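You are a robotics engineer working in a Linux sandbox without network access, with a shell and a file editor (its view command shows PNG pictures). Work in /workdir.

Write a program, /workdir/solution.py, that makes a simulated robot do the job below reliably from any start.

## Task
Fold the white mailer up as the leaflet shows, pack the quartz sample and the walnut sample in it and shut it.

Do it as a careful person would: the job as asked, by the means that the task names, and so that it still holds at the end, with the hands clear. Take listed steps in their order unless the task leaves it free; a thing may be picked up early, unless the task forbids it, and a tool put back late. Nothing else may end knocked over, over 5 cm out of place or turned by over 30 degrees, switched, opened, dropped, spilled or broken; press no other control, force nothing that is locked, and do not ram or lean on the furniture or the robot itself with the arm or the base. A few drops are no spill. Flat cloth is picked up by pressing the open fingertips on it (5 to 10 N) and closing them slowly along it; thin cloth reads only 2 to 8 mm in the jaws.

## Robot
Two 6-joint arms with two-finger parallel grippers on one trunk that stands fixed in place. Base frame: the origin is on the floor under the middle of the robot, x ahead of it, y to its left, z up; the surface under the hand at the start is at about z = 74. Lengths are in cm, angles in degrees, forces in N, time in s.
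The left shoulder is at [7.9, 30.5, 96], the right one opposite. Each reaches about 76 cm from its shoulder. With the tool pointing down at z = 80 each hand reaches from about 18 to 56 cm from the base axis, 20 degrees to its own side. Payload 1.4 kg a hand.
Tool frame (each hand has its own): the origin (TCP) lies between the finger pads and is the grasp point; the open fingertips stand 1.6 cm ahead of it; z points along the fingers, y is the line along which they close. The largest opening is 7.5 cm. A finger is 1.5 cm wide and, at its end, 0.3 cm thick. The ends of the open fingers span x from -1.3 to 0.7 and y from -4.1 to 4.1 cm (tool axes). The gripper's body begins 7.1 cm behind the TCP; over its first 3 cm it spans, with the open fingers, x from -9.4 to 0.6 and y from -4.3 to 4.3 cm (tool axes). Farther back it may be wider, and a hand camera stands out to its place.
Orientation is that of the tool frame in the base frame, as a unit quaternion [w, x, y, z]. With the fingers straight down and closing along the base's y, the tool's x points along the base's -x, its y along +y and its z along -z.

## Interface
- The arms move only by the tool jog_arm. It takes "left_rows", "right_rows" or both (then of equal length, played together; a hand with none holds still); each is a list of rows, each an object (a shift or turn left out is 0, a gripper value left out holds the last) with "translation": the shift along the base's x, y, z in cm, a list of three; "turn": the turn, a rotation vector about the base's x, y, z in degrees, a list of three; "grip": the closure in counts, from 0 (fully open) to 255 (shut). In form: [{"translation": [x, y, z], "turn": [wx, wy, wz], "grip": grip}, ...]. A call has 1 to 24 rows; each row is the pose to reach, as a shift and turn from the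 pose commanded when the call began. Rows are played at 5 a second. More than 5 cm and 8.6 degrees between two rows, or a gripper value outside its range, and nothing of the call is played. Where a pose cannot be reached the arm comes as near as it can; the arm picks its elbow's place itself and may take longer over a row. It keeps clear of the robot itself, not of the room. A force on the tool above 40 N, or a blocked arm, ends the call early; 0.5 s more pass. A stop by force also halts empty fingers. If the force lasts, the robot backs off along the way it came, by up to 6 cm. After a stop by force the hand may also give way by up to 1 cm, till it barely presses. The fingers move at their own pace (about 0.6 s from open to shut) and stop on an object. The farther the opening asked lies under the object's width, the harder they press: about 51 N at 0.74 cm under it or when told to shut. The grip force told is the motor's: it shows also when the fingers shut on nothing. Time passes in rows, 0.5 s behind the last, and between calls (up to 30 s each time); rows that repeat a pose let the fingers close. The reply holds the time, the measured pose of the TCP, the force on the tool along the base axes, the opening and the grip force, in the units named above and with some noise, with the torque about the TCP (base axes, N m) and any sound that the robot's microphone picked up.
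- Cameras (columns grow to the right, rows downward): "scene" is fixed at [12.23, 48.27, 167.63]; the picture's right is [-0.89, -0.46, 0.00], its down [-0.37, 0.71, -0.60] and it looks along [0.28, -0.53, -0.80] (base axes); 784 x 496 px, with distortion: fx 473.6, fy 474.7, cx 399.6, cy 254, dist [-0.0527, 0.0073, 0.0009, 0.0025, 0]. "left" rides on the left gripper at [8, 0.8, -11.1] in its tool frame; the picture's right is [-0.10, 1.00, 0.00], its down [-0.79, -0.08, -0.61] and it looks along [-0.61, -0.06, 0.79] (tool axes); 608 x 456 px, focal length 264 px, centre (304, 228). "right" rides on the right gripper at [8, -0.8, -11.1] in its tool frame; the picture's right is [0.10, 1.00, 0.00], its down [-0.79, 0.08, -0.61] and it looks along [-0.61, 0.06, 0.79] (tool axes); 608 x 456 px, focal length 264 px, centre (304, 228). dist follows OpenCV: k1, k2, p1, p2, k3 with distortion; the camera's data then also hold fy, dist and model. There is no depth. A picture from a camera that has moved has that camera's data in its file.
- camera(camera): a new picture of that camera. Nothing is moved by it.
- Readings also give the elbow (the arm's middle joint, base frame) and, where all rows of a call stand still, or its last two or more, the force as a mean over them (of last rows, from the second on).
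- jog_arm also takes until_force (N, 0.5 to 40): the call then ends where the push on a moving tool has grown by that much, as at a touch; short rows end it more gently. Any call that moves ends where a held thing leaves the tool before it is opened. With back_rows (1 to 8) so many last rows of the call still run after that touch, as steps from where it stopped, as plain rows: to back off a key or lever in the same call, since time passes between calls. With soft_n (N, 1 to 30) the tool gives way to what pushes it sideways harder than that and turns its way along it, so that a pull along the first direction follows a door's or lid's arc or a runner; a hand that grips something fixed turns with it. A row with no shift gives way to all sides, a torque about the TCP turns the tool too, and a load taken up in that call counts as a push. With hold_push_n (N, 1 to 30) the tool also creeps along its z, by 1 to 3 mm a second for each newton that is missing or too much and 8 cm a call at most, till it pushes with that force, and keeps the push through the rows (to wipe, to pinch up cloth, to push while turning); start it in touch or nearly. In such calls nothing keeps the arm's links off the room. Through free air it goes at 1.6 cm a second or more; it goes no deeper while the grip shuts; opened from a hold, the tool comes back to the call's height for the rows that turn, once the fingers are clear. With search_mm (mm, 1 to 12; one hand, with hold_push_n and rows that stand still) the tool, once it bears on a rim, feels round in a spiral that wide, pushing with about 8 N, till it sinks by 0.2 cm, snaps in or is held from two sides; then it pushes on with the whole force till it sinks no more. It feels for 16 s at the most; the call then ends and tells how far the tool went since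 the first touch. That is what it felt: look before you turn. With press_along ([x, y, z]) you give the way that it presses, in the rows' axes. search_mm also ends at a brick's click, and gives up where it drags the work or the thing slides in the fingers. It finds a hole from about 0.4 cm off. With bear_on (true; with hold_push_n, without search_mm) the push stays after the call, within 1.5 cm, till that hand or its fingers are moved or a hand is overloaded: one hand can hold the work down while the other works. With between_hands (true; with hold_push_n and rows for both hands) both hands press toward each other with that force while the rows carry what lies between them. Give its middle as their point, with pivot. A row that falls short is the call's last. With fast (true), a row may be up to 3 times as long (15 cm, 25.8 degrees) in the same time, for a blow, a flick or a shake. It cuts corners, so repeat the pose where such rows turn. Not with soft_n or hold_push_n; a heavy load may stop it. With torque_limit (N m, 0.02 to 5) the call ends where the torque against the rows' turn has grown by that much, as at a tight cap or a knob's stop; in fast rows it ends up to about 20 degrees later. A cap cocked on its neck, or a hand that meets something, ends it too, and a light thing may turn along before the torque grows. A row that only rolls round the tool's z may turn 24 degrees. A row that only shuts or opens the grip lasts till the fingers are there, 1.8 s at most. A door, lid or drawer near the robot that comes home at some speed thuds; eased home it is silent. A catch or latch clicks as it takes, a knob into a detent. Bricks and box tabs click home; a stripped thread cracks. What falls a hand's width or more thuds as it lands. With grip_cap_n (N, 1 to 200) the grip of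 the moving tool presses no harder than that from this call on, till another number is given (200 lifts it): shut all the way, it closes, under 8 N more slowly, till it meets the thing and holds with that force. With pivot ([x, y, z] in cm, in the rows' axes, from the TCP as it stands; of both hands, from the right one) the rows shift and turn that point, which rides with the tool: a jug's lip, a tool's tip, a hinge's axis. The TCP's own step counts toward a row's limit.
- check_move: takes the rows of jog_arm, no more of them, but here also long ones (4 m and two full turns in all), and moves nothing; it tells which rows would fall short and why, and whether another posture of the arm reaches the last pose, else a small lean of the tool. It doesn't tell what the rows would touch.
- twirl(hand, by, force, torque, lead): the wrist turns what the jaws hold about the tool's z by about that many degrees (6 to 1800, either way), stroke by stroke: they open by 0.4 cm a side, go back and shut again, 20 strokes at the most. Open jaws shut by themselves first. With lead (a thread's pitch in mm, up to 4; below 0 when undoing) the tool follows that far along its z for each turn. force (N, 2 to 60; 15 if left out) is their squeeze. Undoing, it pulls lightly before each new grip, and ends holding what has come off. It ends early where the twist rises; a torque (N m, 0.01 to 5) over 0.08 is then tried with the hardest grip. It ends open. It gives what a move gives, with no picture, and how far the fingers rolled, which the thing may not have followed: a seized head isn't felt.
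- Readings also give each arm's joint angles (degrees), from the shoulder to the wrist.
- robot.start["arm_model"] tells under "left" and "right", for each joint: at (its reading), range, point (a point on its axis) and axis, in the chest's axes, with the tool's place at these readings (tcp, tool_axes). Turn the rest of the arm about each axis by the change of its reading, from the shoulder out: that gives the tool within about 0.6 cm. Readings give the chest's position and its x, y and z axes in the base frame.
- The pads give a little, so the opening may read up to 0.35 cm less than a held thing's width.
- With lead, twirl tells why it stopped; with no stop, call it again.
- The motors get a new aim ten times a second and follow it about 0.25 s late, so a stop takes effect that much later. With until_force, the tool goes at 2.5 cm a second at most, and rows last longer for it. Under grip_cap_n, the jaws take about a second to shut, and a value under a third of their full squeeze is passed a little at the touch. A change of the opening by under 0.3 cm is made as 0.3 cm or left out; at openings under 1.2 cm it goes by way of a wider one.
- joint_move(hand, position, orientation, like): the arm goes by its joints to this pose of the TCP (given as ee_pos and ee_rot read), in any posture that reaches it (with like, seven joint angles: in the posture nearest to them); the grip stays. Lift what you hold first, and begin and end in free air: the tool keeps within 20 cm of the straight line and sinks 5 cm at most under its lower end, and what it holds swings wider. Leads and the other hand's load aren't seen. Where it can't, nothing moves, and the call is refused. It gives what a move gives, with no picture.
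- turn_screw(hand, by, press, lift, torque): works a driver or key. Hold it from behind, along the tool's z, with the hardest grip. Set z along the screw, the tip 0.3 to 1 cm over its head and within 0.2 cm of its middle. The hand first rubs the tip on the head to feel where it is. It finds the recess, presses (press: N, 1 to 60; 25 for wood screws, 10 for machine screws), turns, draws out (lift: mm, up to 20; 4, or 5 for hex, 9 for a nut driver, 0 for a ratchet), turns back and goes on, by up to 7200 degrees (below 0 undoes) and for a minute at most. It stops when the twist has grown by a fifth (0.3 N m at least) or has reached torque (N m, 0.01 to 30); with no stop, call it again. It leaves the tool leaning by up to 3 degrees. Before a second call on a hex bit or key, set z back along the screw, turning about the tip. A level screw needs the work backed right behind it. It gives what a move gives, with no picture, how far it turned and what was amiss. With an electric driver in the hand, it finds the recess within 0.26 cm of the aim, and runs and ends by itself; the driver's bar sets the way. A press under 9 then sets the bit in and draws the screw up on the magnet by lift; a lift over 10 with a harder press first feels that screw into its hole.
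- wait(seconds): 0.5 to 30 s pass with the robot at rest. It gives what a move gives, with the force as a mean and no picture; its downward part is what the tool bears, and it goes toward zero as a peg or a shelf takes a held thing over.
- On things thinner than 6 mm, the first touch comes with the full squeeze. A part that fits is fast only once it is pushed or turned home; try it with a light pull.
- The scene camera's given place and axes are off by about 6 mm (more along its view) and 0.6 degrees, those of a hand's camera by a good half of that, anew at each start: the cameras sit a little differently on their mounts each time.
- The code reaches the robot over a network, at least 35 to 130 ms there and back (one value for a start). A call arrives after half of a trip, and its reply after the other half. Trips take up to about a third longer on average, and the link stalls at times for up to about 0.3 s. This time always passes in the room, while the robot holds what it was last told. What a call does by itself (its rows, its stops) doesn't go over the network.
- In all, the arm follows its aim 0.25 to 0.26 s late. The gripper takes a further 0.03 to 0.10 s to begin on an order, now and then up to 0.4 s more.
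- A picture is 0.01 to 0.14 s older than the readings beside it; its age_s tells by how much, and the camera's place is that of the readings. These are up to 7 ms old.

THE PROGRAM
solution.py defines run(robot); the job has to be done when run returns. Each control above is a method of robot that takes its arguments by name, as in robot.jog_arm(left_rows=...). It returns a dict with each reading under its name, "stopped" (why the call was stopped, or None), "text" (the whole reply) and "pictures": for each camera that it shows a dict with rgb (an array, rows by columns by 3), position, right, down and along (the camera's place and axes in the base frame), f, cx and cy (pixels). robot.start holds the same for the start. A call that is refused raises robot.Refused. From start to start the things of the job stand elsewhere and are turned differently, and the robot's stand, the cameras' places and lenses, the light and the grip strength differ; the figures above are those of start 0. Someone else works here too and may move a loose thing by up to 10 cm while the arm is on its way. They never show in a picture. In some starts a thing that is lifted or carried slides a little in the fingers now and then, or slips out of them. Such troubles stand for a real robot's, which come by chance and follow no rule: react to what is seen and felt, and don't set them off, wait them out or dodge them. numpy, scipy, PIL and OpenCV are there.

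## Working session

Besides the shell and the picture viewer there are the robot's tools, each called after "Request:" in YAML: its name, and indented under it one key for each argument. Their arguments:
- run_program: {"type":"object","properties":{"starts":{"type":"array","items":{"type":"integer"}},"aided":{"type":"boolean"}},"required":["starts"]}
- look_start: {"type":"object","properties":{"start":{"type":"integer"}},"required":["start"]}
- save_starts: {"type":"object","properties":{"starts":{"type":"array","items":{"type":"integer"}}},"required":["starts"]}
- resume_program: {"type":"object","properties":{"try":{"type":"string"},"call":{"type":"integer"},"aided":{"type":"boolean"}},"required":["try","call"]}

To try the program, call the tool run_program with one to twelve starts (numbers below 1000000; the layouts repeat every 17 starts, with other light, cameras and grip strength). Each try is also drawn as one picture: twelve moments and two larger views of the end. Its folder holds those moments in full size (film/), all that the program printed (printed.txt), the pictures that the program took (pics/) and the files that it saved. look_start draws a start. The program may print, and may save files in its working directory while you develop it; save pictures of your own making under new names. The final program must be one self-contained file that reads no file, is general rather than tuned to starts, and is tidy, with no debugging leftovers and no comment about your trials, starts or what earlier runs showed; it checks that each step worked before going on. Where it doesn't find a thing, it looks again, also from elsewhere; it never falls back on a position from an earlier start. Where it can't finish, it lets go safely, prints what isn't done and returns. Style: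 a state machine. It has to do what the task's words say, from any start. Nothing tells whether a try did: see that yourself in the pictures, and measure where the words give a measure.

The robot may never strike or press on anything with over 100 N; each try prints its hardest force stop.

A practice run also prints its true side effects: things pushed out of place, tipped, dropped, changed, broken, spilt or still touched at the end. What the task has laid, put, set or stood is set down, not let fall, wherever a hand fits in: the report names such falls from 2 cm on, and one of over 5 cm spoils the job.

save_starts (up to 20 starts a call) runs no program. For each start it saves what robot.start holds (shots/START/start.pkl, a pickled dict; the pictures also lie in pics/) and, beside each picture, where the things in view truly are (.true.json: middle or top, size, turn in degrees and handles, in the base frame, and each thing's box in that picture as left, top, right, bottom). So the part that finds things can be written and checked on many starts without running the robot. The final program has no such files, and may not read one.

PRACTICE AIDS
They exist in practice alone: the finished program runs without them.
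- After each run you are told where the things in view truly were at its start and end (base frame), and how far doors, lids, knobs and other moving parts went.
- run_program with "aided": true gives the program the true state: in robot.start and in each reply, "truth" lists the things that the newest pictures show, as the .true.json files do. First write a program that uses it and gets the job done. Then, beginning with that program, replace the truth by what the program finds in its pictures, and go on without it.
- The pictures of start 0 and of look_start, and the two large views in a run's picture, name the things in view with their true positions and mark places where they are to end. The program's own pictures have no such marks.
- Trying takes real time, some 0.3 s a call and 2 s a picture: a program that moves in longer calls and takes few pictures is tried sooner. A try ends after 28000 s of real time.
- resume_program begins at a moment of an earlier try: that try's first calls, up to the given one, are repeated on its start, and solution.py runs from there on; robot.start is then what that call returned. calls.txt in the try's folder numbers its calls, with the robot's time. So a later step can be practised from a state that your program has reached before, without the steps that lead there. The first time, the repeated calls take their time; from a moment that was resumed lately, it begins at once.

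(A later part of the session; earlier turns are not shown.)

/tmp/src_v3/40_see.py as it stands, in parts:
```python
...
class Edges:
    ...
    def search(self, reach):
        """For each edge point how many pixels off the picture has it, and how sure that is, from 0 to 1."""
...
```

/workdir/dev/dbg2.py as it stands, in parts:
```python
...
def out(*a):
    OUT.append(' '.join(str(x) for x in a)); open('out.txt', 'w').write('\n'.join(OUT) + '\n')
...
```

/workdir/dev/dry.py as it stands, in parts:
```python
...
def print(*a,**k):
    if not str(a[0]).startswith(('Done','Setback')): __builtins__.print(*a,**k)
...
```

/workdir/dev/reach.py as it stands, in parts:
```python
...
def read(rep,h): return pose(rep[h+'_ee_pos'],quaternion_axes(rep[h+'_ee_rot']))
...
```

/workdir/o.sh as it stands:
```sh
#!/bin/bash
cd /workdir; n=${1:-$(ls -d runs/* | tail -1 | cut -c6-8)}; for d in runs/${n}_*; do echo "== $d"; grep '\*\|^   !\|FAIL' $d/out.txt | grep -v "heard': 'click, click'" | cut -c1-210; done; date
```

```bash
cd /workdir; ./o.sh 073 | grep -v "candidate\|taken\|down q\|clear_samples: \|explore" | cut -c1-170
```

```text
== runs/073_start340001
[74 t=152 w6.6] *drag_blank: [41.5, -7.7, 74.1] y-74.0 t0 
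[150 t=309 w15.9] *take_front: [31.3, 16.5, 74.2] y179.0 t0 
[153 t=318 w16.2] *lever 2.9 24: [31.3, 16.5, 74.2] y179.0 t0 
[174 t=338 w17.8] *start_back: [31.1, 16.5, 74.6] y177.0 t4 front=19 back=4
[189 t=372 w21.1] *raise_back: [41.0, 11.3, 74.6] y-179.0 t5 front=19 back=44
FAIL RuntimeError('until') ['run:2151', 't:2268']
== runs/073_start340002
[67 t=127 w5.7] *parked: [53.5, 13.6, 74.1] y126.0 t0  | l s[-0.1 0.1 0.1] F[2 2 0] o7.5
   ! 68  {'left hand out of reach, approached as far as the arm can': "row 11 (row 11: the arm would meet the robot's body; short by 2.2 cm and 0.0 degrees)"}
[68 t=130 w5.8] *short False: [53.5, 13.6, 74.1] y126.0 t0  | l s[-0.3 0 -0] F[1 2 0] o7.5
[70 t=134 w6.0] *parked again: [53.5, 13.6, 74.1] y126.0 t0  | l s[0 -0 0.2] F[-0 -1 -1] o7.5
[71 t=135 w6.0] *parked: [53.5, 13.6, 74.1] y126.0 t0  | r s[-0.1 -0.2 -0.3] F[2 -1 1] o7.5
   ! 72  {'right hand out of reach, approached as far as the arm can': 'row 9 (row 9: joint 4 at its end (1 is at the shoulder); short by 1.3 cm and 0.0 degrees)'}
[72 t=138 w6.1] *short False: [53.5, 13.6, 74.1] y126.0 t0  | r s[-0 0 0] F[-1 1 -1] o7.5
   ! 73  {'right hand out of reach, approached as far as the arm can': 'row 1 (row 1: joint 4 at its end (1 is at the shoulder); short by 1.0 cm and 0.0 degrees)'}
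[74 t=142 w6.3] *parked again: [53.5, 13.6, 74.1] y126.0 t0  | r s[0.2 -0.1 0.2] F[2 -1 1] o7.5
[90 t=176 w8.1] *drag_blank: [53.5, 13.6, 74.1] y126.0 t0 
* ['drag_blank:1487']
[224 t=440 w22.5] *SETBACK the blank will not slide into place: [32.5, 17.7, 74.2] y172.0 t0  | l s[0.1 -0.1 0.1] F[0 -0 -1] o0.0 | r s[0.3 -0 0.4] F[1 0 -1] o0.0
[232 t=452 w23.1] *drag_blank: [32.5, 17.7, 74.2] y172.0 t0 
[369 t=728 w36.7] *take_front: [31.7, 17.5, 74.2] y174.0 t0 
[372 t=737 w37.0] *lever 2.2 19: [31.7, 17.5, 74.2] y174.0 t0 
[393 t=757 w38.7] *start_back: [31.8, 17.1, 74.6] y173.0 t4 back=4 front=20
* [408] misfit [-0.2 -0.1] 0 {'front': -6} share 0.79
[408 t=791 w42.1] *raise_back: [41.7, 11.4, 74.6] y-178.0 t5 back=44 front=18
FAIL RuntimeError('until') ['run:2151', 't:2268']
== runs/073_start425001
[67 t=132 w5.7] *parked: [41.5, -7.7, 74.1] y-74.0 t0  | l s[-0 0.1 0.1] F[-0 0 -0] o7.5
   ! 68  {'left hand out of reach, approached as far as the arm can': "row 11 (row 11: the arm would meet the robot's body; short by 2.2 cm and 0.0 degrees)"}
[68 t=135 w5.8] *short False: [41.5, -7.7, 74.1] y-74.0 t0  | l s[-0.1 0 0] F[2 1 -0] o7.5
[70 t=139 w6.0] *parked again: [41.5, -7.7, 74.1] y-74.0 t0  | l s[0 -0 -0.1] F[0 0 -1] o7.5
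[71 t=140 w6.0] *parked: [41.5, -7.7, 74.1] y-74.0 t0  | r s[-0 -0 -0] F[-1 2 -0] o7.5
   ! 72  {'right hand out of reach, approached as far as the arm can': 'row 8 (row 8: joint 4 at its end (1 is at the shoulder); short by 0.8 cm and 0.0 degrees)'}
[72 t=143 w6.1] *short False: [41.5, -7.7, 74.1] y-74.0 t0  | r s[0 0 -0] F[-3 3 -2] o7.5
   ! 73  {'right hand out of reach, approached as far as the arm can': 'row 1 (row 1: joint 4 at its end (1 is at the shoulder); short by 1.2 cm and 0.0 degrees)'}
[74 t=146 w6.3] *parked again: [41.5, -7.7, 74.1] y-74.0 t0  | r s[0 -0.1 0.1] F[1 -0 -1] o7.5
[84 t=167 w7.2] *drag_blank: [41.5, -7.7, 74.1] y-74.0 t0 
[139 t=283 w14.1] *take_front: [31.2, 16.0, 74.2] y-179.0 t0 
[142 t=291 w14.4] *lever 2.9 24: [31.2, 16.0, 74.2] y-179.0 t0 
[163 t=311 w16.2] *start_back: [31.0, 15.9, 74.7] y180.0 t5 front=19 back=4
[178 t=346 w19.9] *raise_back: [41.2, 11.5, 74.6] y-179.0 t5 front=19 back=44
FAIL RuntimeError('until') ['run:2151', 't:2268']
== runs/073_start425002
[67 t=137 w6.0] *parked: [53.5, 13.6, 74.1] y126.0 t0  | l s[0.1 -0 0] F[2 0 1] o7.5
   ! 68  {'left hand out of reach, approached as far as the arm can': "row 11 (row 11: the arm would meet the robot's body; short by 2.5 cm and 0.0 degrees)"}
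[68 t=140 w6.1] *short False: [53.5, 13.6, 74.1] y126.0 t0  | l s[-0 0 -0] F[2 2 -0] o7.5
[70 t=144 w6.3] *parked again: [53.5, 13.6, 74.1] y126.0 t0  | l s[-0.2 -0 0.1] F[0 -0 -1] o7.5
[71 t=145 w6.4] *parked: [53.5, 13.6, 74.1] y126.0 t0  | r s[-0.1 0.1 -0.1] F[1 0 2] o7.5
   ! 72  {'right hand out of reach, approached as far as the arm can': 'row 9 (row 9: joint 4 at its end (1 is at the shoulder); short by 1.6 cm and 0.0 degrees)'}
[72 t=148 w6.5] *short False: [53.5, 13.6, 74.1] y126.0 t0  | r s[-0 0 0] F[-3 3 -2] o7.5
   ! 73  {'right hand out of reach, approached as far as the arm can': 'row 1 (row 1: joint 4 at its end (1 is at the shoulder); short by 1.4 cm and 0.0 degrees)'}
[74 t=152 w6.6] *parked again: [53.5, 13.6, 74.1] y126.0 t0  | r s[0 -0.1 0] F[2 -2 0] o7.5
[90 t=186 w8.5] *drag_blank: [53.5, 13.6, 74.1] y126.0 t0 
[140 t=290 w14.6] *take_front: [31.4, 17.3, 74.2] y175.0 t0 
[143 t=299 w14.9] *lever 2.3 19: [31.4, 17.3, 74.2] y175.0 t0 
[164 t=320 w16.6] *start_back: [31.7, 17.0, 74.5] y173.0 t4 back=4 front=20
[179 t=355 w20.3] *raise_back: [41.7, 11.5, 74.5] y-178.0 t4 back=44 front=19
FAIL RuntimeError('until') ['run:2151', 't:2268']
== runs/073_start425007
   ! 70 stopped in row 1 (left hand): the force on the tool passed its limit at 40 N (the readings {}
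* ['clear_samples:1395', 'pick_up:1354', 'move:1061']
[70 t=136 w5.9] *SETBACK a move was cut short: [42.5, -5.8, 74.1] y162.0 t0  | l s[0 0 0] F[-1 1 -0] o1.3 | r s[0 0 0] F[0 0 -0] o7.51
[97 t=184 w8.2] *drag_blank: [42.5, -5.8, 74.1] y162.0 t0 
[124 t=240 w11.3] *take_front: [35.9, 13.3, 74.2] y-179.0 t0 
[128 t=251 w11.7] *lever 3.0 24: [35.9, 13.3, 74.2] y-179.0 t0 
[149 t=271 w13.3] *start_back: [35.8, 13.1, 74.7] y179.0 t5 back=5 front=18
[164 t=305 w16.7] *raise_back: [41.2, 11.1, 74.6] y-179.0 t5 back=44 front=19
FAIL RuntimeError('until') ['run:2151', 't:2268']
== runs/073_start425010
[74 t=142 w6.2] *drag_blank: [31.3, -10.9, 74.1] y-129.0 t0 
[126 t=254 w12.9] *take_front: [31.6, 16.2, 74.2] y-180.0 t0 
[129 t=263 w13.1] *lever 2.7 24: [31.6, 16.2, 74.2] y-180.0 t0 
[150 t=284 w14.9] *start_back: [31.5, 15.9, 74.6] y179.0 t5 front=19 back=5
[165 t=319 w18.5] *raise_back: [41.5, 11.2, 74.5] y-179.0 t4 front=19 back=44
FAIL RuntimeError('until') ['run:2151', 't:2268']
== runs/073_start425011
[84 t=167 w7.4] *drag_blank: [38.2, -2.2, 74.1] y-173.0 t0 
[112 t=224 w10.7] *take_front: [31.3, 15.4, 74.2] y179.0 t0 
[115 t=233 w11.0] *lever 2.9 24: [31.3, 15.4, 74.2] y179.0 t0 
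[136 t=251 w12.6] *start_back: [31.2, 15.1, 74.6] y177.0 t5 back=4 front=18
[151 t=285 w16.2] *raise_back: [41.1, 11.2, 74.5] y-179.0 t4 back=43 front=20
FAIL RuntimeError('until') ['run:2151', 't:2268']
== runs/073_start425014
[67 t=131 w5.7] *parked: [39.6, -15.0, 74.1] y-40.0 t0  | l s[-0.1 -0 -0.1] F[-2 0 -0] o7.5
   ! 68  {'left hand out of reach, approached as far as the arm can': "row 11 (row 11: the arm would meet the robot's body; short by 2.0 cm and 0.0 degrees)"}
[68 t=134 w5.8] *short False: [39.6, -15.0, 74.1] y-40.0 t0  | l s[-0.2 0 -0] F[2 1 0] o7.5
[70 t=138 w6.0] *parked again: [39.6, -15.0, 74.1] y-40.0 t0  | l s[0 -0.1 0.2] F[0 1 -1] o7.5
[71 t=139 w6.0] *parked: [39.6, -15.0, 74.1] y-40.0 t0  | r s[-0.1 -0.1 -0] F[1 1 -0] o7.5
   ! 72  {'right hand out of reach, approached as far as the arm can': 'row 10 (row 10: joint 4 at its end (1 is at the shoulder); short by 2.3 cm and 0.0 degrees)'}
[72 t=142 w6.1] *short False: [39.6, -15.0, 74.1] y-40.0 t0  | r s[-0 0 0.1] F[-3 4 -2] o7.5
[74 t=146 w6.2] *parked again: [39.6, -15.0, 74.1] y-40.0 t0  | r s[1.1 -1.1 0] F[2 -2 2] o7.5
[90 t=178 w7.9] *drag_blank: [39.6, -15.0, 74.1] y-40.0 t0 
[172 t=348 w18.1] *take_front: [31.1, 15.7, 74.2] y-178.0 t0 
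[175 t=356 w18.4] *lever 1.3 0: [31.1, 15.7, 74.2] y-178.0 t0 
   ! 179  {'right hand out of reach, approached as far as the arm can': "row 4 (row 4: the arm would meet the robot's body; short by 0.7 cm and 0.0 degrees)"}
[204 t=383 w20.5] *start_back: [31.2, 15.2, 74.7] y180.0 t5 back=4 front=18
[220 t=419 w24.1] *raise_back: [40.7, 11.5, 74.6] y-179.0 t5 back=44 front=18
FAIL RuntimeError('until') ['run:2151', 't:2268']
== runs/073_start425018
[74 t=145 w6.4] *drag_blank: [41.5, -7.7, 74.1] y-74.0 t0 
[140 t=280 w14.2] *take_front: [31.0, 16.0, 74.2] y-180.0 t0 
[143 t=289 w14.6] *lever 2.9 24: [31.0, 16.0, 74.2] y-180.0 t0 
[164 t=308 w16.2] *start_back: [31.1, 15.8, 74.6] y178.0 t4 front=19 back=4
* [179] misfit [0 0] -1 {'front': -7} share 0.80
[179 t=342 w19.6] *raise_back: [41.0, 11.4, 74.6] y-178.0 t4 front=19 back=43
FAIL RuntimeError('until') ['run:2151', 't:2268']
== runs/073_start425019
[83 t=154 w7.0] *drag_blank: [53.5, 13.6, 74.1] y126.0 t0 
[179 t=337 w17.2] *take_front: [31.3, 17.4, 74.2] y175.0 t0 
[182 t=346 w17.5] *lever 1.9 13: [31.3, 17.4, 74.2] y175.0 t0 
* [203] misfit [0.2 -0.1] 0 {'front': -9} share 0.82
[203 t=365 w19.1] *start_back: [31.5, 17.3, 74.7] y173.0 t5 back=4 front=19
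[218 t=398 w22.4] *raise_back: [41.1, 11.4, 74.7] y-179.0 t6 back=44 front=18
FAIL RuntimeError('until') ['run:2151', 't:2268']
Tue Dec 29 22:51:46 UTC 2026
```

```bash
cd /workdir && awk '/\*drag_blank/{p=1} /\*take_front/{p=0} p' runs/073_start340002/out.txt | grep -v "^      seen\|SAVE" | sed 's/array//g; s/, -0\]/]/g; s/ o0.0//g; s/, 74.[0-9]\]/]/; s/ t0 //' | cut -c1-170 | head -64
```

```text
[90 t=176 w8.1] *drag_blank: [53.5, 13.6] y126.0
[95 t=186] seen: [53.5, 13.6] y126.0
[98 t=196] pressed: [53.5, 13.6] y126.0 | l s[-0.1 -0 -0.4] F[-3 -0 9] | r s[0.3 -0 -0.5] F[-2 -1 7]
[99 t=199] short [([-2.81, -0.138]), ([-2.54, -1.37])]: [45.8, 11.0] y126.0 | l s[-2.8 -0.1 -0.6] F[4 2 7] | r s[-2.5 -1.4 -0.5] F[4 0 9]
[100 t=201] short [([-0.35, 0.414]), ([-0.277, -0.505])]: [43.7, 10.5] y127.0 | l s[-3.2 0.3 -0.5] F[6 2 10] | r s[-2.8 -1.9 -0.5] F[5 2 9]
[106 t=210] seen: [43.7, 10.5] y127.0
[109 t=219] pressed: [43.7, 10.5] y127.0 | l s[-0.1 0 -0.5] F[-4 1 7] | r s[0.3 -0.1 -0.4] F[-2 -3 18]
[110 t=222] short [([-2.19, 0.0553]), ([2.19, 0.115])]: [43.7, 12.3] y152.0 | l s[-2.2 0.1 -0.6] F[2 1 5] | r s[2.2 0.1 -0.4] F[-5 -1 8]
[111 t=224] short [([-0.146, 0.357]), ([-0.228, -0.252])]: [43.4, 13.0] y158.0 | l s[-2.3 0.4 -0.6] F[3 -1 5] | r s[2 -0.1 -0.4] F[-4 -0 8]
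[117 t=232] seen: [43.4, 13.0] y158.0
[120 t=242] pressed: [43.4, 13.0] y158.0 | l s[-0.1 -0 -0.4] F[-1 -0 8] | r s[0.2 0.1 -0.4] F[-2 -2 9]
[121 t=246] short [([-2.69, 0.489]), ([-2.16, 0.356])]: [37.6, 16.6] y164.0 | l s[-2.7 0.5 -0.6] F[4 -2 6] | r s[-2.2 0.4 -0.5] F[4 -3 12]
[122 t=248] short [([0.0584, -0.099]), ([-0.113, -0.547])]: [35.7, 17.4] y164.0 | l s[-2.6 0.4 -0.6] F[3 -0 6] | r s[-2.3 -0.2 -0.5] F[5 -2 11]
[128 t=254] seen: [35.7, 17.4] y164.0
[131 t=265] pressed: [35.7, 17.4] y164.0 | l s[0.1 0.1 -0.4] F[-2 -1 16] | r s[0.1 0 -0.4] F[0 0 13]
[132 t=267] short [([-2.83, 0.226]), ([-0.599, -0.293])]: [35.2, 17.5] y166.0 | l s[-2.8 0.2 -0.6] F[3 -0 5] | r s[-0.6 -0.3 -0.5] F[3 -1 14]
[133 t=269] short [([-0.00729, -0.0681]), ([-0.509, -0.308])]: [35.0, 17.5] y166.0 | l s[-2.8 0.2 -0.6] F[4 -1 4] | r s[-1.1 -0.6 -0.5] F[2 -0 12]
[139 t=276] seen: [35.0, 17.5] y166.0
[142 t=286] pressed: [35.0, 17.5] y166.0 | l s[-0.1 -0.1 -0.4] F[-2 -1 16] | r s[0.2 0 -0.4] F[-1 -1 10]
[143 t=288] short [([-3.13, 0.375]), ([-0.377, -0.403])]: [34.7, 17.6] y167.0 | l s[-3.1 0.4 -0.6] F[4 -1 6] | r s[-0.4 -0.4 -0.5] F[1 0 14]
[144 t=290] short [([0.112, -0.0705]), ([-0.302, -0.387])]: [34.6, 17.6] y167.0 | l s[-3 0.3 -0.6] F[4 0 5] | r s[-0.7 -0.8 -0.5] F[3 0 15]
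[150 t=297] seen: [34.6, 17.6] y167.0
[153 t=306] pressed: [34.6, 17.6] y167.0 | l s[0.1 -0.1 -0.4] F[-4 -1 18] | r s[0.3 0 -0.4] F[-1 -2 12]
[154 t=307] short [([-2.96, 0.373]), ([-0.268, -0.308])]: [34.3, 17.6] y168.0 | l s[-3 0.4 -0.6] F[4 -0 6] | r s[-0.3 -0.3 -0.5] F[1 0 14]
[155 t=309] short [([0.455, -0.0919]), ([-0.228, -0.281])]: [33.9, 17.7] y169.0 | l s[-2.5 0.3 -0.6] F[4 0 4] | r s[-0.5 -0.6 -0.5] F[2 0 14]
[161 t=316] seen: [33.9, 17.7] y169.0
[164 t=325] pressed: [33.9, 17.7] y169.0 | l s[0 0.1 -0.5] F[-3 1 11] | r s[0.2 0.1 -0.5] F[1 -1 10]
[165 t=327] short [([-2.08, 0.186]), ([-0.245, -0.337])]: [33.7, 17.7] y169.0 | l s[-2.1 0.2 -0.6] F[4 -0 4] | r s[-0.2 -0.3 -0.5] F[1 -1 10]
[166 t=328] short [([0.0203, 0.0335]), ([-0.223, -0.307])]: [33.5, 17.7] y170.0 | l s[-2.1 0.2 -0.6] F[3 -0 4] | r s[-0.5 -0.6 -0.5] F[1 1 13]
[172 t=335] seen: [33.5, 17.7] y170.0
[175 t=344] pressed: [33.5, 17.7] y170.0 | l s[0.1 -0 -0.5] F[-3 -0 13] | r s[0.3 0 -0.4] F[-2 -2 13]
[176 t=346] short [([-2.55, 0.17]), ([-0.151, -0.39])]: [33.4, 17.7] y170.0 | l s[-2.5 0.2 -0.6] F[5 -0 5] | r s[-0.2 -0.4 -0.5] F[1 1 12]
[177 t=348] short [([0.0605, -0.0169]), ([-0.194, -0.31])]: [33.2, 17.7] y170.0 | l s[-2.5 0.2 -0.6] F[4 0 4] | r s[-0.3 -0.7 -0.5] F[2 1 14]
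[183 t=355] seen: [33.2, 17.7] y170.0
[186 t=364] pressed: [33.2, 17.7] y170.0 | l s[0.1 -0.1 -0.5] F[-5 0 17] | r s[0.3 0 -0.4] F[-2 -2 15]
[187 t=365] short [([-2.56, 0.0998]), ([-0.0922, -0.445])]: [33.1, 17.7] y170.0 | l s[-2.6 0.1 -0.6] F[4 0 4] | r s[-0.1 -0.4 -0.4] F[2 1 13]
[188 t=367] short [([-0.202, -0.0734]), ([-0.165, -0.376])]: [33.0, 17.7] y171.0 | l s[-2.8 0 -0.6] F[4 1 5] | r s[-0.3 -0.8 -0.5] F[0 2 11]
[194 t=374] seen: [33.0, 17.7] y171.0
[197 t=385] pressed: [33.0, 17.7] y171.0 | l s[-0 -0.1 -0.4] F[-2 1 15] | r s[0.1 0.1 -0.4] F[0 -1 14]
[198 t=387] short [([-3.37, -0.0213]), ([-0.165, -0.361])]: [33.0, 17.7] y171.0 | l s[-3.4 -0 -0.5] F[5 2 7] | r s[-0.2 -0.4 -0.4] F[2 0 15]
[199 t=389] short [([-0.522, 0.192]), ([-0.226, -0.197])]: [32.8, 17.7] y171.0 | l s[-3.9 0.2 -0.6] F[6 1 8] | r s[-0.4 -0.6 -0.4] F[1 1 15]
[205 t=398] seen: [32.8, 17.7] y171.0
[208 t=409] pressed: [32.8, 17.7] y171.0 | l s[0.1 0.1 -0.4] F[-3 1 18] | r s[0.1 -0 -0.5] F[0 -0 10]
[209 t=410] short [([-3.05, 0.0124]), ([-0.204, -0.484])]: [32.8, 17.7] y171.0 | l s[-3 0 -0.6] F[6 3 10] | r s[-0.2 -0.5 -0.5] F[1 1 14]
[210 t=412] short [([-0.708, 0.0439]), ([-0.206, -0.37])]: [32.7, 17.7] y171.0 | l s[-3.8 0.1 -0.6] F[5 0 8] | r s[-0.4 -0.9 -0.5] F[1 2 12]
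[211 t=414] short [([0.0454, 0.0578]), ([-0.227, -0.329])]: [32.7, 17.7] y172.0 | l s[-3.7 0.1 -0.5] F[6 0 9] | r s[-0.6 -1.2 -0.4] F[2 2 14]
[217 t=423] seen: [32.7, 17.7] y172.0
[220 t=434] pressed: [32.7, 17.7] y172.0 | l s[-0 0 -0.4] F[-3 1 17] | r s[0.2 0 -0.4] F[-2 -1 14]
[221 t=435] short [([-2.93, -0.00333]), ([-0.0876, -0.362])]: [32.7, 17.7] y172.0 | l s[-2.9 -0 -0.5] F[4 2 12] | r s[-0.1 -0.4 -0.4] F[1 1 16]
[222 t=437] short [([-0.878, 0.0888]), ([-0.0801, -0.33])]: [32.6, 17.7] y172.0 | l s[-3.8 0.1 -0.6] F[5 0 7] | r s[-0.2 -0.7 -0.4] F[0 1 15]
[223 t=438] short [([0.0139, 0.0809]), ([-0.114, -0.304])]: [32.5, 17.7] y172.0 | l s[-3.8 0.2 -0.5] F[5 0 9] | r s[-0.3 -1 -0.4] F[1 1 14]
* ['drag_blank:1487']
[224 t=440 w22.5] *SETBACK the blank will not slide into place: [32.5, 17.7] y172.0 | l s[0.1 -0.1 0.1] F[0 -0 -1] | r s[0.3 -0 0.4] F[1 0 -1]
[232 t=452] seen: [32.5, 17.7] y172.0
[232 t=452 w23.1] *drag_blank: [32.5, 17.7] y172.0
[237 t=461] seen: [32.5, 17.7] y172.0
[240 t=472] pressed: [32.5, 17.7] y172.0 | l s[-0.1 0.1 -0.5] F[-2 1 14] | r s[0.1 0 -0.4] F[-2 -3 14]
[241 t=474] short [([-2.91, -0.0566]), ([-0.251, -0.366])]: [32.5, 17.7] y172.0 | l s[-2.9 -0.1 -0.5] F[4 2 14] | r s[-0.3 -0.4 -0.4] F[2 0 16]
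[242 t=476] short [([-1.08, 0.137]), ([-0.183, -0.369])]: [32.5, 17.6] y172.0 | l s[-4 0.1 -0.5] F[6 1 8] | r s[-0.4 -0.7 -0.4] F[2 1 14]
[243 t=477] short [([0.0652, 0.0747]), ([-0.207, -0.256])]: [32.4, 17.6] y172.0 | l s[-3.9 0.2 -0.5] F[5 0 7] | r s[-0.6 -1 -0.4] F[1 1 14]
[249 t=486] seen: [32.4, 17.6] y172.0
[252 t=497] pressed: [32.4, 17.6] y172.0 | l s[0.1 -0 -0.5] F[-0 1 17] | r s[0.2 0 -0.5] F[-1 -1 11]
[253 t=499] short [([-2.55, -0.0581]), ([-0.0947, -0.336])]: [32.4, 17.6] y172.0 | l s[-2.6 -0.1 -0.5] F[4 2 12] | r s[-0.1 -0.3 -0.4] F[2 1 14]
[254 t=500] short [([-0.895, 0.0413]), ([-0.0992, -0.273])]: [32.3, 17.6] y172.0 | l s[-3.4 -0 -0.6] F[5 0 6] | r s[-0.2 -0.6 -0.4] F[1 2 13]
```

```bash
cd /workdir && cat > dev/strokes.py <<'EOF'
import sys,re,glob
for p in sorted(glob.glob(sys.argv[1])):
    t=open(p+'/out.txt').read()
    if '*drag_blank' not in t: continue
    t=t[t.index('*drag_blank'):]; t=t[:t.index('*take_front')] if '*take_front' in t else t
    o=[]
    for part in t.split('pressed:')[1:]:
        L=[l for l in part.splitlines() if 'short [' in l]
        if not L: continue
        a=re.search(r'\[([-\d.]+), ([-\d.]+), [\d.]+\] y([-\d.]+)',part); b=re.search(r': \[([-\d.]+), ([-\d.]+), [\d.]+\] y([-\d.]+)',L[-1])
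        F0=re.findall(r'F\[\S+ \S+ (\S+)\]',part.splitlines()[0]); F=re.findall(r'F\[\S+ \S+ (\S+)\]',L[-1])
        o.append(f"{b[1]},{b[2]},{float(b[3])%360:.0f} L{F0[0]}>{F[0]} R{F0[1]}>{F[1]}")
    print(p.split('/')[-1],len(o),' | '.join(o[-int(sys.argv[2]):]))
EOF
python dev/strokes.py 'runs/073_*' 5; python dev/strokes.py 'runs/070_*' 4; sed -n '/\*clear_samples/,/SETBACK/p' runs/073_start425007/out.txt | cut -c1-200 | head
```

```text
073_start340001 6 34.5,7.7,247 L15>11 R7>6 | 38.6,9.6,207 L18>7 R7>0 | 39.0,10.6,188 L14>7 R6>6 | 31.8,15.9,181 L11>11 R8>7 | 31.3,16.5,179 L16>9 R9>9
073_start340002 23 31.9,17.6,173 L17>7 R14>13 | 31.8,17.6,174 L20>8 R15>14 | 31.8,17.6,174 L20>8 R11>15 | 31.8,17.5,174 L18>8 R16>17 | 31.7,17.5,174 L22>8 R13>15
073_start425001 4 33.6,5.7,287 L6>6 R16>2 | 34.5,8.3,241 L22>9 R7>6 | 36.4,11.4,192 L22>11 R8>5 | 31.2,16.0,181 L13>10 R9>6
073_start425002 4 42.1,10.0,127 L10>12 R7>8 | 41.7,12.9,164 L10>5 R12>8 | 32.7,17.6,172 L9>7 R10>9 | 31.4,17.3,175 L18>8 R11>11
073_start425007 2 38.7,10.1,179 L6>5 R20>4 | 35.9,13.3,181 L9>6 R13>16
073_start425010 4 33.8,4.3,233 L8>6 R20>1 | 36.9,9.6,210 L22>23 R11>7 | 38.5,11.0,185 L15>10 R7>4 | 31.6,16.2,180 L11>9 R7>6
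073_start425011 2 33.0,9.4,182 L10>5 R20>2 | 31.3,15.4,179 L16>8 R10>10
073_start425014 6 33.4,3.3,284 L8>8 R12>6 | 34.7,7.0,245 L14>6 R8>5 | 36.2,10.1,200 L19>9 R6>7 | 31.9,14.5,186 L14>5 R6>7 | 31.1,15.7,182 L16>11 R8>4
073_start425018 5 34.0,5.3,289 L8>8 R15>4 | 34.5,8.0,245 L22>11 R6>6 | 36.5,10.9,196 L23>9 R6>9 | 31.4,15.4,183 L16>6 R7>6 | 31.0,15.9,180 L18>14 R8>9
073_start425019 8 32.9,17.5,171 L14>4 R10>12 | 32.2,17.5,172 L13>7 R11>10 | 31.8,17.5,173 L12>7 R8>11 | 31.6,17.4,174 L14>6 R10>11 | 31.3,17.4,175 L16>6 R11>9
070_start170001 4 33.0,6.0,286 L4>6 R12>4 | 34.7,8.7,238 L17>10 R6>5 | 37.2,11.3,187 L19>8 R6>8 | 30.6,17.6,183 L10>9 R6>6
070_start170002 4 42.3,10.1,127 L9>10 R6>7 | 40.4,12.8,168 L7>9 R11>5 | 32.4,18.0,177 L10>8 R7>8 | 31.0,18.1,180 L18>5 R8>9
070_start170005 5 35.2,7.4,248 L20>10 R5>6 | 38.4,9.5,204 L25>8 R7>5 | 36.0,12.0,190 L16>8 R8>5 | 35.2,13.1,185 L15>13 R8>11
070_start170006 4 34.6,9.2,240 L6>7 R17>3 | 36.9,11.1,194 L19>9 R4>6 | 35.9,12.7,186 L12>8 R10>6 | 35.5,13.3,184 L16>12 R10>12
070_start170010 3 33.9,5.2,232 L10>7 R22>2 | 37.3,11.6,183 L16>11 R6>6 | 31.0,17.6,182 L12>10 R8>10
070_start255001 4 33.1,5.9,286 L6>7 R13>3 | 34.6,8.5,239 L23>12 R5>5 | 36.8,11.3,189 L23>8 R5>6 | 30.7,17.3,183 L15>8 R6>6
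070_start255002 4 41.8,9.8,126 L11>10 R6>6 | 40.0,12.3,168 L9>11 R12>8 | 31.9,17.9,178 L12>9 R7>12 | 31.0,17.9,180 L17>6 R8>10
070_start255003 2 36.2,10.9,183 L7>7 R9>12 | 35.5,13.0,181 L15>10 R10>14
070_start255010 3 33.7,4.7,234 L6>12 R27>7 | 37.4,11.5,184 L16>10 R8>7 | 31.0,17.7,182 L11>10 R7>10
070_start255011 2 33.1,11.3,180 L9>6 R15>18 | 31.0,17.4,180 L19>8 R8>10
070_start255014 5 33.1,6.1,272 L11>8 R9>6 | 35.2,9.7,224 L12>7 R8>5 | 38.0,11.4,189 L14>12 R8>6 | 30.5,17.5,184 L11>5 R8>8
070_start255015 4 33.4,7.2,269 L8>10 R8>13 | 35.4,9.6,221 L14>8 R8>6 | 37.7,11.4,188 L17>11 R7>6 | 35.7,13.5,181 L13>9 R11>10
[66 t=121 w5.3] *clear_samples: [42.5, -5.8, 74.1] y162.0 t0 
SAVE 66
   ! 70 stopped in row 1 (left hand): the force on the tool passed its limit at 40 N (the readings {}
* ['clear_samples:1395', 'pick_up:1354', 'move:1061']
[70 t=136 w5.9] *SETBACK a move was cut short: [42.5, -5.8, 74.1] y162.0 t0  | l s[0 0 0] F[-1 1 -0] o1.3 | r s[0 0 0] F[0 0 -0] o7.51
[79 t=149 w6.5] *clear_samples: [42.5, -5.8, 74.1] y162.0 t0 
SAVE 79
[85 t=161] taken: [42.5, -5.8, 74.1] y162.0 t0  | l s[0.1 -0.1 -0.1] F[-1 -1 3] o4.97
*    taken q[33.5, 30.9] in[19.9 -32.1 0.8] t0 w[49.9, -42.0] in[-18.2 32.1 0.8] t0
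[87 t=166] down: [42.5, -5.8, 74.1] y162.0 t0  | l s[0.3 0.2 -1] F[-4 -3 14] o4.93
```

```bash
cd /workdir && ls && cat src/65_drag.py && cat b.sh
```

```text
b.sh
dev
keep
o.sh
pics
r.sh
runs
shots
solution.py
src
src_ctx7
start0
BLANK_MIDDLE = np.array([0, 5.0, 0])
PRESS_SPOTS = np.array([(x, y, 0.0) for x, y in both_halves(
    [(4, -9.3), (12, -8.6), (13.2, -3), (13.2, 3), (19.5, -2), (19.5, 2), (12, 8.6), (11.2, 17.8), (4, 19), (3.5, 25.5)])])
CREEP, GIVE = 1.15, 2.5


class Dragger(Worker):
    """Slides the flat blank about under two fingertips."""

    def drag_blank(self):
        """Slide the blank to the open middle of the bench, turn it there, and slide a side flap out over the edge."""
        inset, y, yaw = (np.interp(self.edge, (21, 22, 32), by_edge)
                         for by_edge in ((12, 11.7, 11.7), (17, 14, 11), (177, 181, 181)))
        goal = Mailer.lying(self.edge + inset, y, yaw)
        clearing = np.array([max(38, self.edge + 13), 7, goal.centre[2]])
        for slack in [0.5] * 2 + [1] * 10:
            for hand in HANDS:
                self.overlook(hand, carry(self.mailer.frame, BLANK_MIDDLE))
            views = self.look()
            self.observe(views, guesses=[self.mailer.level(), Mailer(find_blank(views).frame, self.mailer.angles)])
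            middle, turn = carry(self.mailer.frame, BLANK_MIDDLE), wrap(goal.yaw - self.mailer.yaw)
            shift = carry(goal.frame, BLANK_MIDDLE) - middle
            if (np.abs([goal.centre[0] - self.mailer.centre[0], shift[1], turn]) < slack * np.array([1.1, 2.5, 5])).all():
                return
            if abs(turn) > 25:
                shift = clearing - middle
                turn = turn if np.linalg.norm(shift) < 8 else 0
            shift = shift * 16 / max(16.0, np.linalg.norm(shift))
            turn = np.clip(turn, -52, 52)
            self.stroke(middle, CREEP * shift, CREEP * turn)
            self.mailer = Mailer(pose(shift) @ turned(Z, middle, turn) @ self.mailer.frame, self.mailer.angles)
        raise Setback('the blank will not slide into place')

    def stroke_path(self, hand, middle, shift, turn):
        """The way of one hand's fingertips, on a flap well out to its side."""
        ideal, plans = middle + 16 * OWN_SIDE[hand] * heading(90 - turn / 2), []
        flat = PRESS_SPOTS[((PRESS_SPOTS[:, 1] < FLOOR_Y) | (self.mailer.angles['back'] < 8))
                           & ((PRESS_SPOTS[:, 1] > -FLOOR_Y) | (self.mailer.angles['front'] < 8))]
        for spot in sorted(carry(self.mailer.frame, flat), key=lambda p: np.linalg.norm(p - ideal))[:5]:
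            tips = [carry(turned(Z, middle, share * turn), spot) + share * shift for share in np.linspace(0, 1, 6)]
            onward = (tips[-1] - tips[-2]) / max(1e-6, np.linalg.norm(tips[-1] - tips[-2]))
            for roll, lean in itertools.product((0, 55), (12, 25, 40)):
                path = []
                for tip in tips:
                    toward = toward_shoulder(hand, tip)
                    axes = leaning(toward - 25 * OWN_SIDE[hand], lean, toward - roll * OWN_SIDE[hand])
                    path.append(pose((*tip[:2], BENCH - 0.2) - axes @ TIP, axes))
                inside = min(tip[0] for tip in tips) - self.edge - 1
                plans.append((min(2.0, inside, self.merit(hand, [*path, moved(path[-1], GIVE * onward)])), path))
        return max(plans, key=lambda plan: plan[0])[1]

    def stroke(self, middle, shift, turn):
        """Press two fingertips on the blank and lead them on, aiming beyond by as much as the arms give way."""
        rig, paths = self.rig, {}
        for hand in HANDS:
            paths[hand] = self.stroke_path(hand, middle, shift, turn)
            self.go(hand, raised(paths[hand][0], 3), SHUT)
        self.move({hand: [raised(path[0], 1.2), path[0], path[0]] for hand, path in paths.items()}, step=1)
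        self.trace('pressed')
        going = rig.move({hand: path[1:] for hand, path in paths.items()}, step=1.5)
        for _ in range(4):
            short = {hand: (carry(path[-1], TIP) - carry(rig.tool(hand), TIP)) * (1, 1, 0) for hand, path in paths.items()}
            self.trace(f'short {list(short.values())}')
            if not going or max(map(np.linalg.norm, short.values())) < 0.7:
                break
            if max(np.linalg.norm(rig.strain(hand)) for hand in HANDS) > 5:
                break
            going = rig.move({hand: [moved(rig.target[hand], short[hand])] for hand in HANDS}, step=0.6, rest=1)
        ends = {hand: moved(rig.target[hand], -rig.strain(hand) * (1, 1, 0)) for hand in HANDS}
        self.move({hand: [raised(end, 0.3), raised(end, 1), raised(end, 3)] for hand, end in ends.items()}, step=1.2)


#!/bin/bash
# b.sh experiment [statefile]
cd /workdir; cat src/[1-8]*.py dev/dbg2.py dev/aid2.py $2 dev/$1.py > solution.py; python -c "exec(open('solution.py').read())"
```

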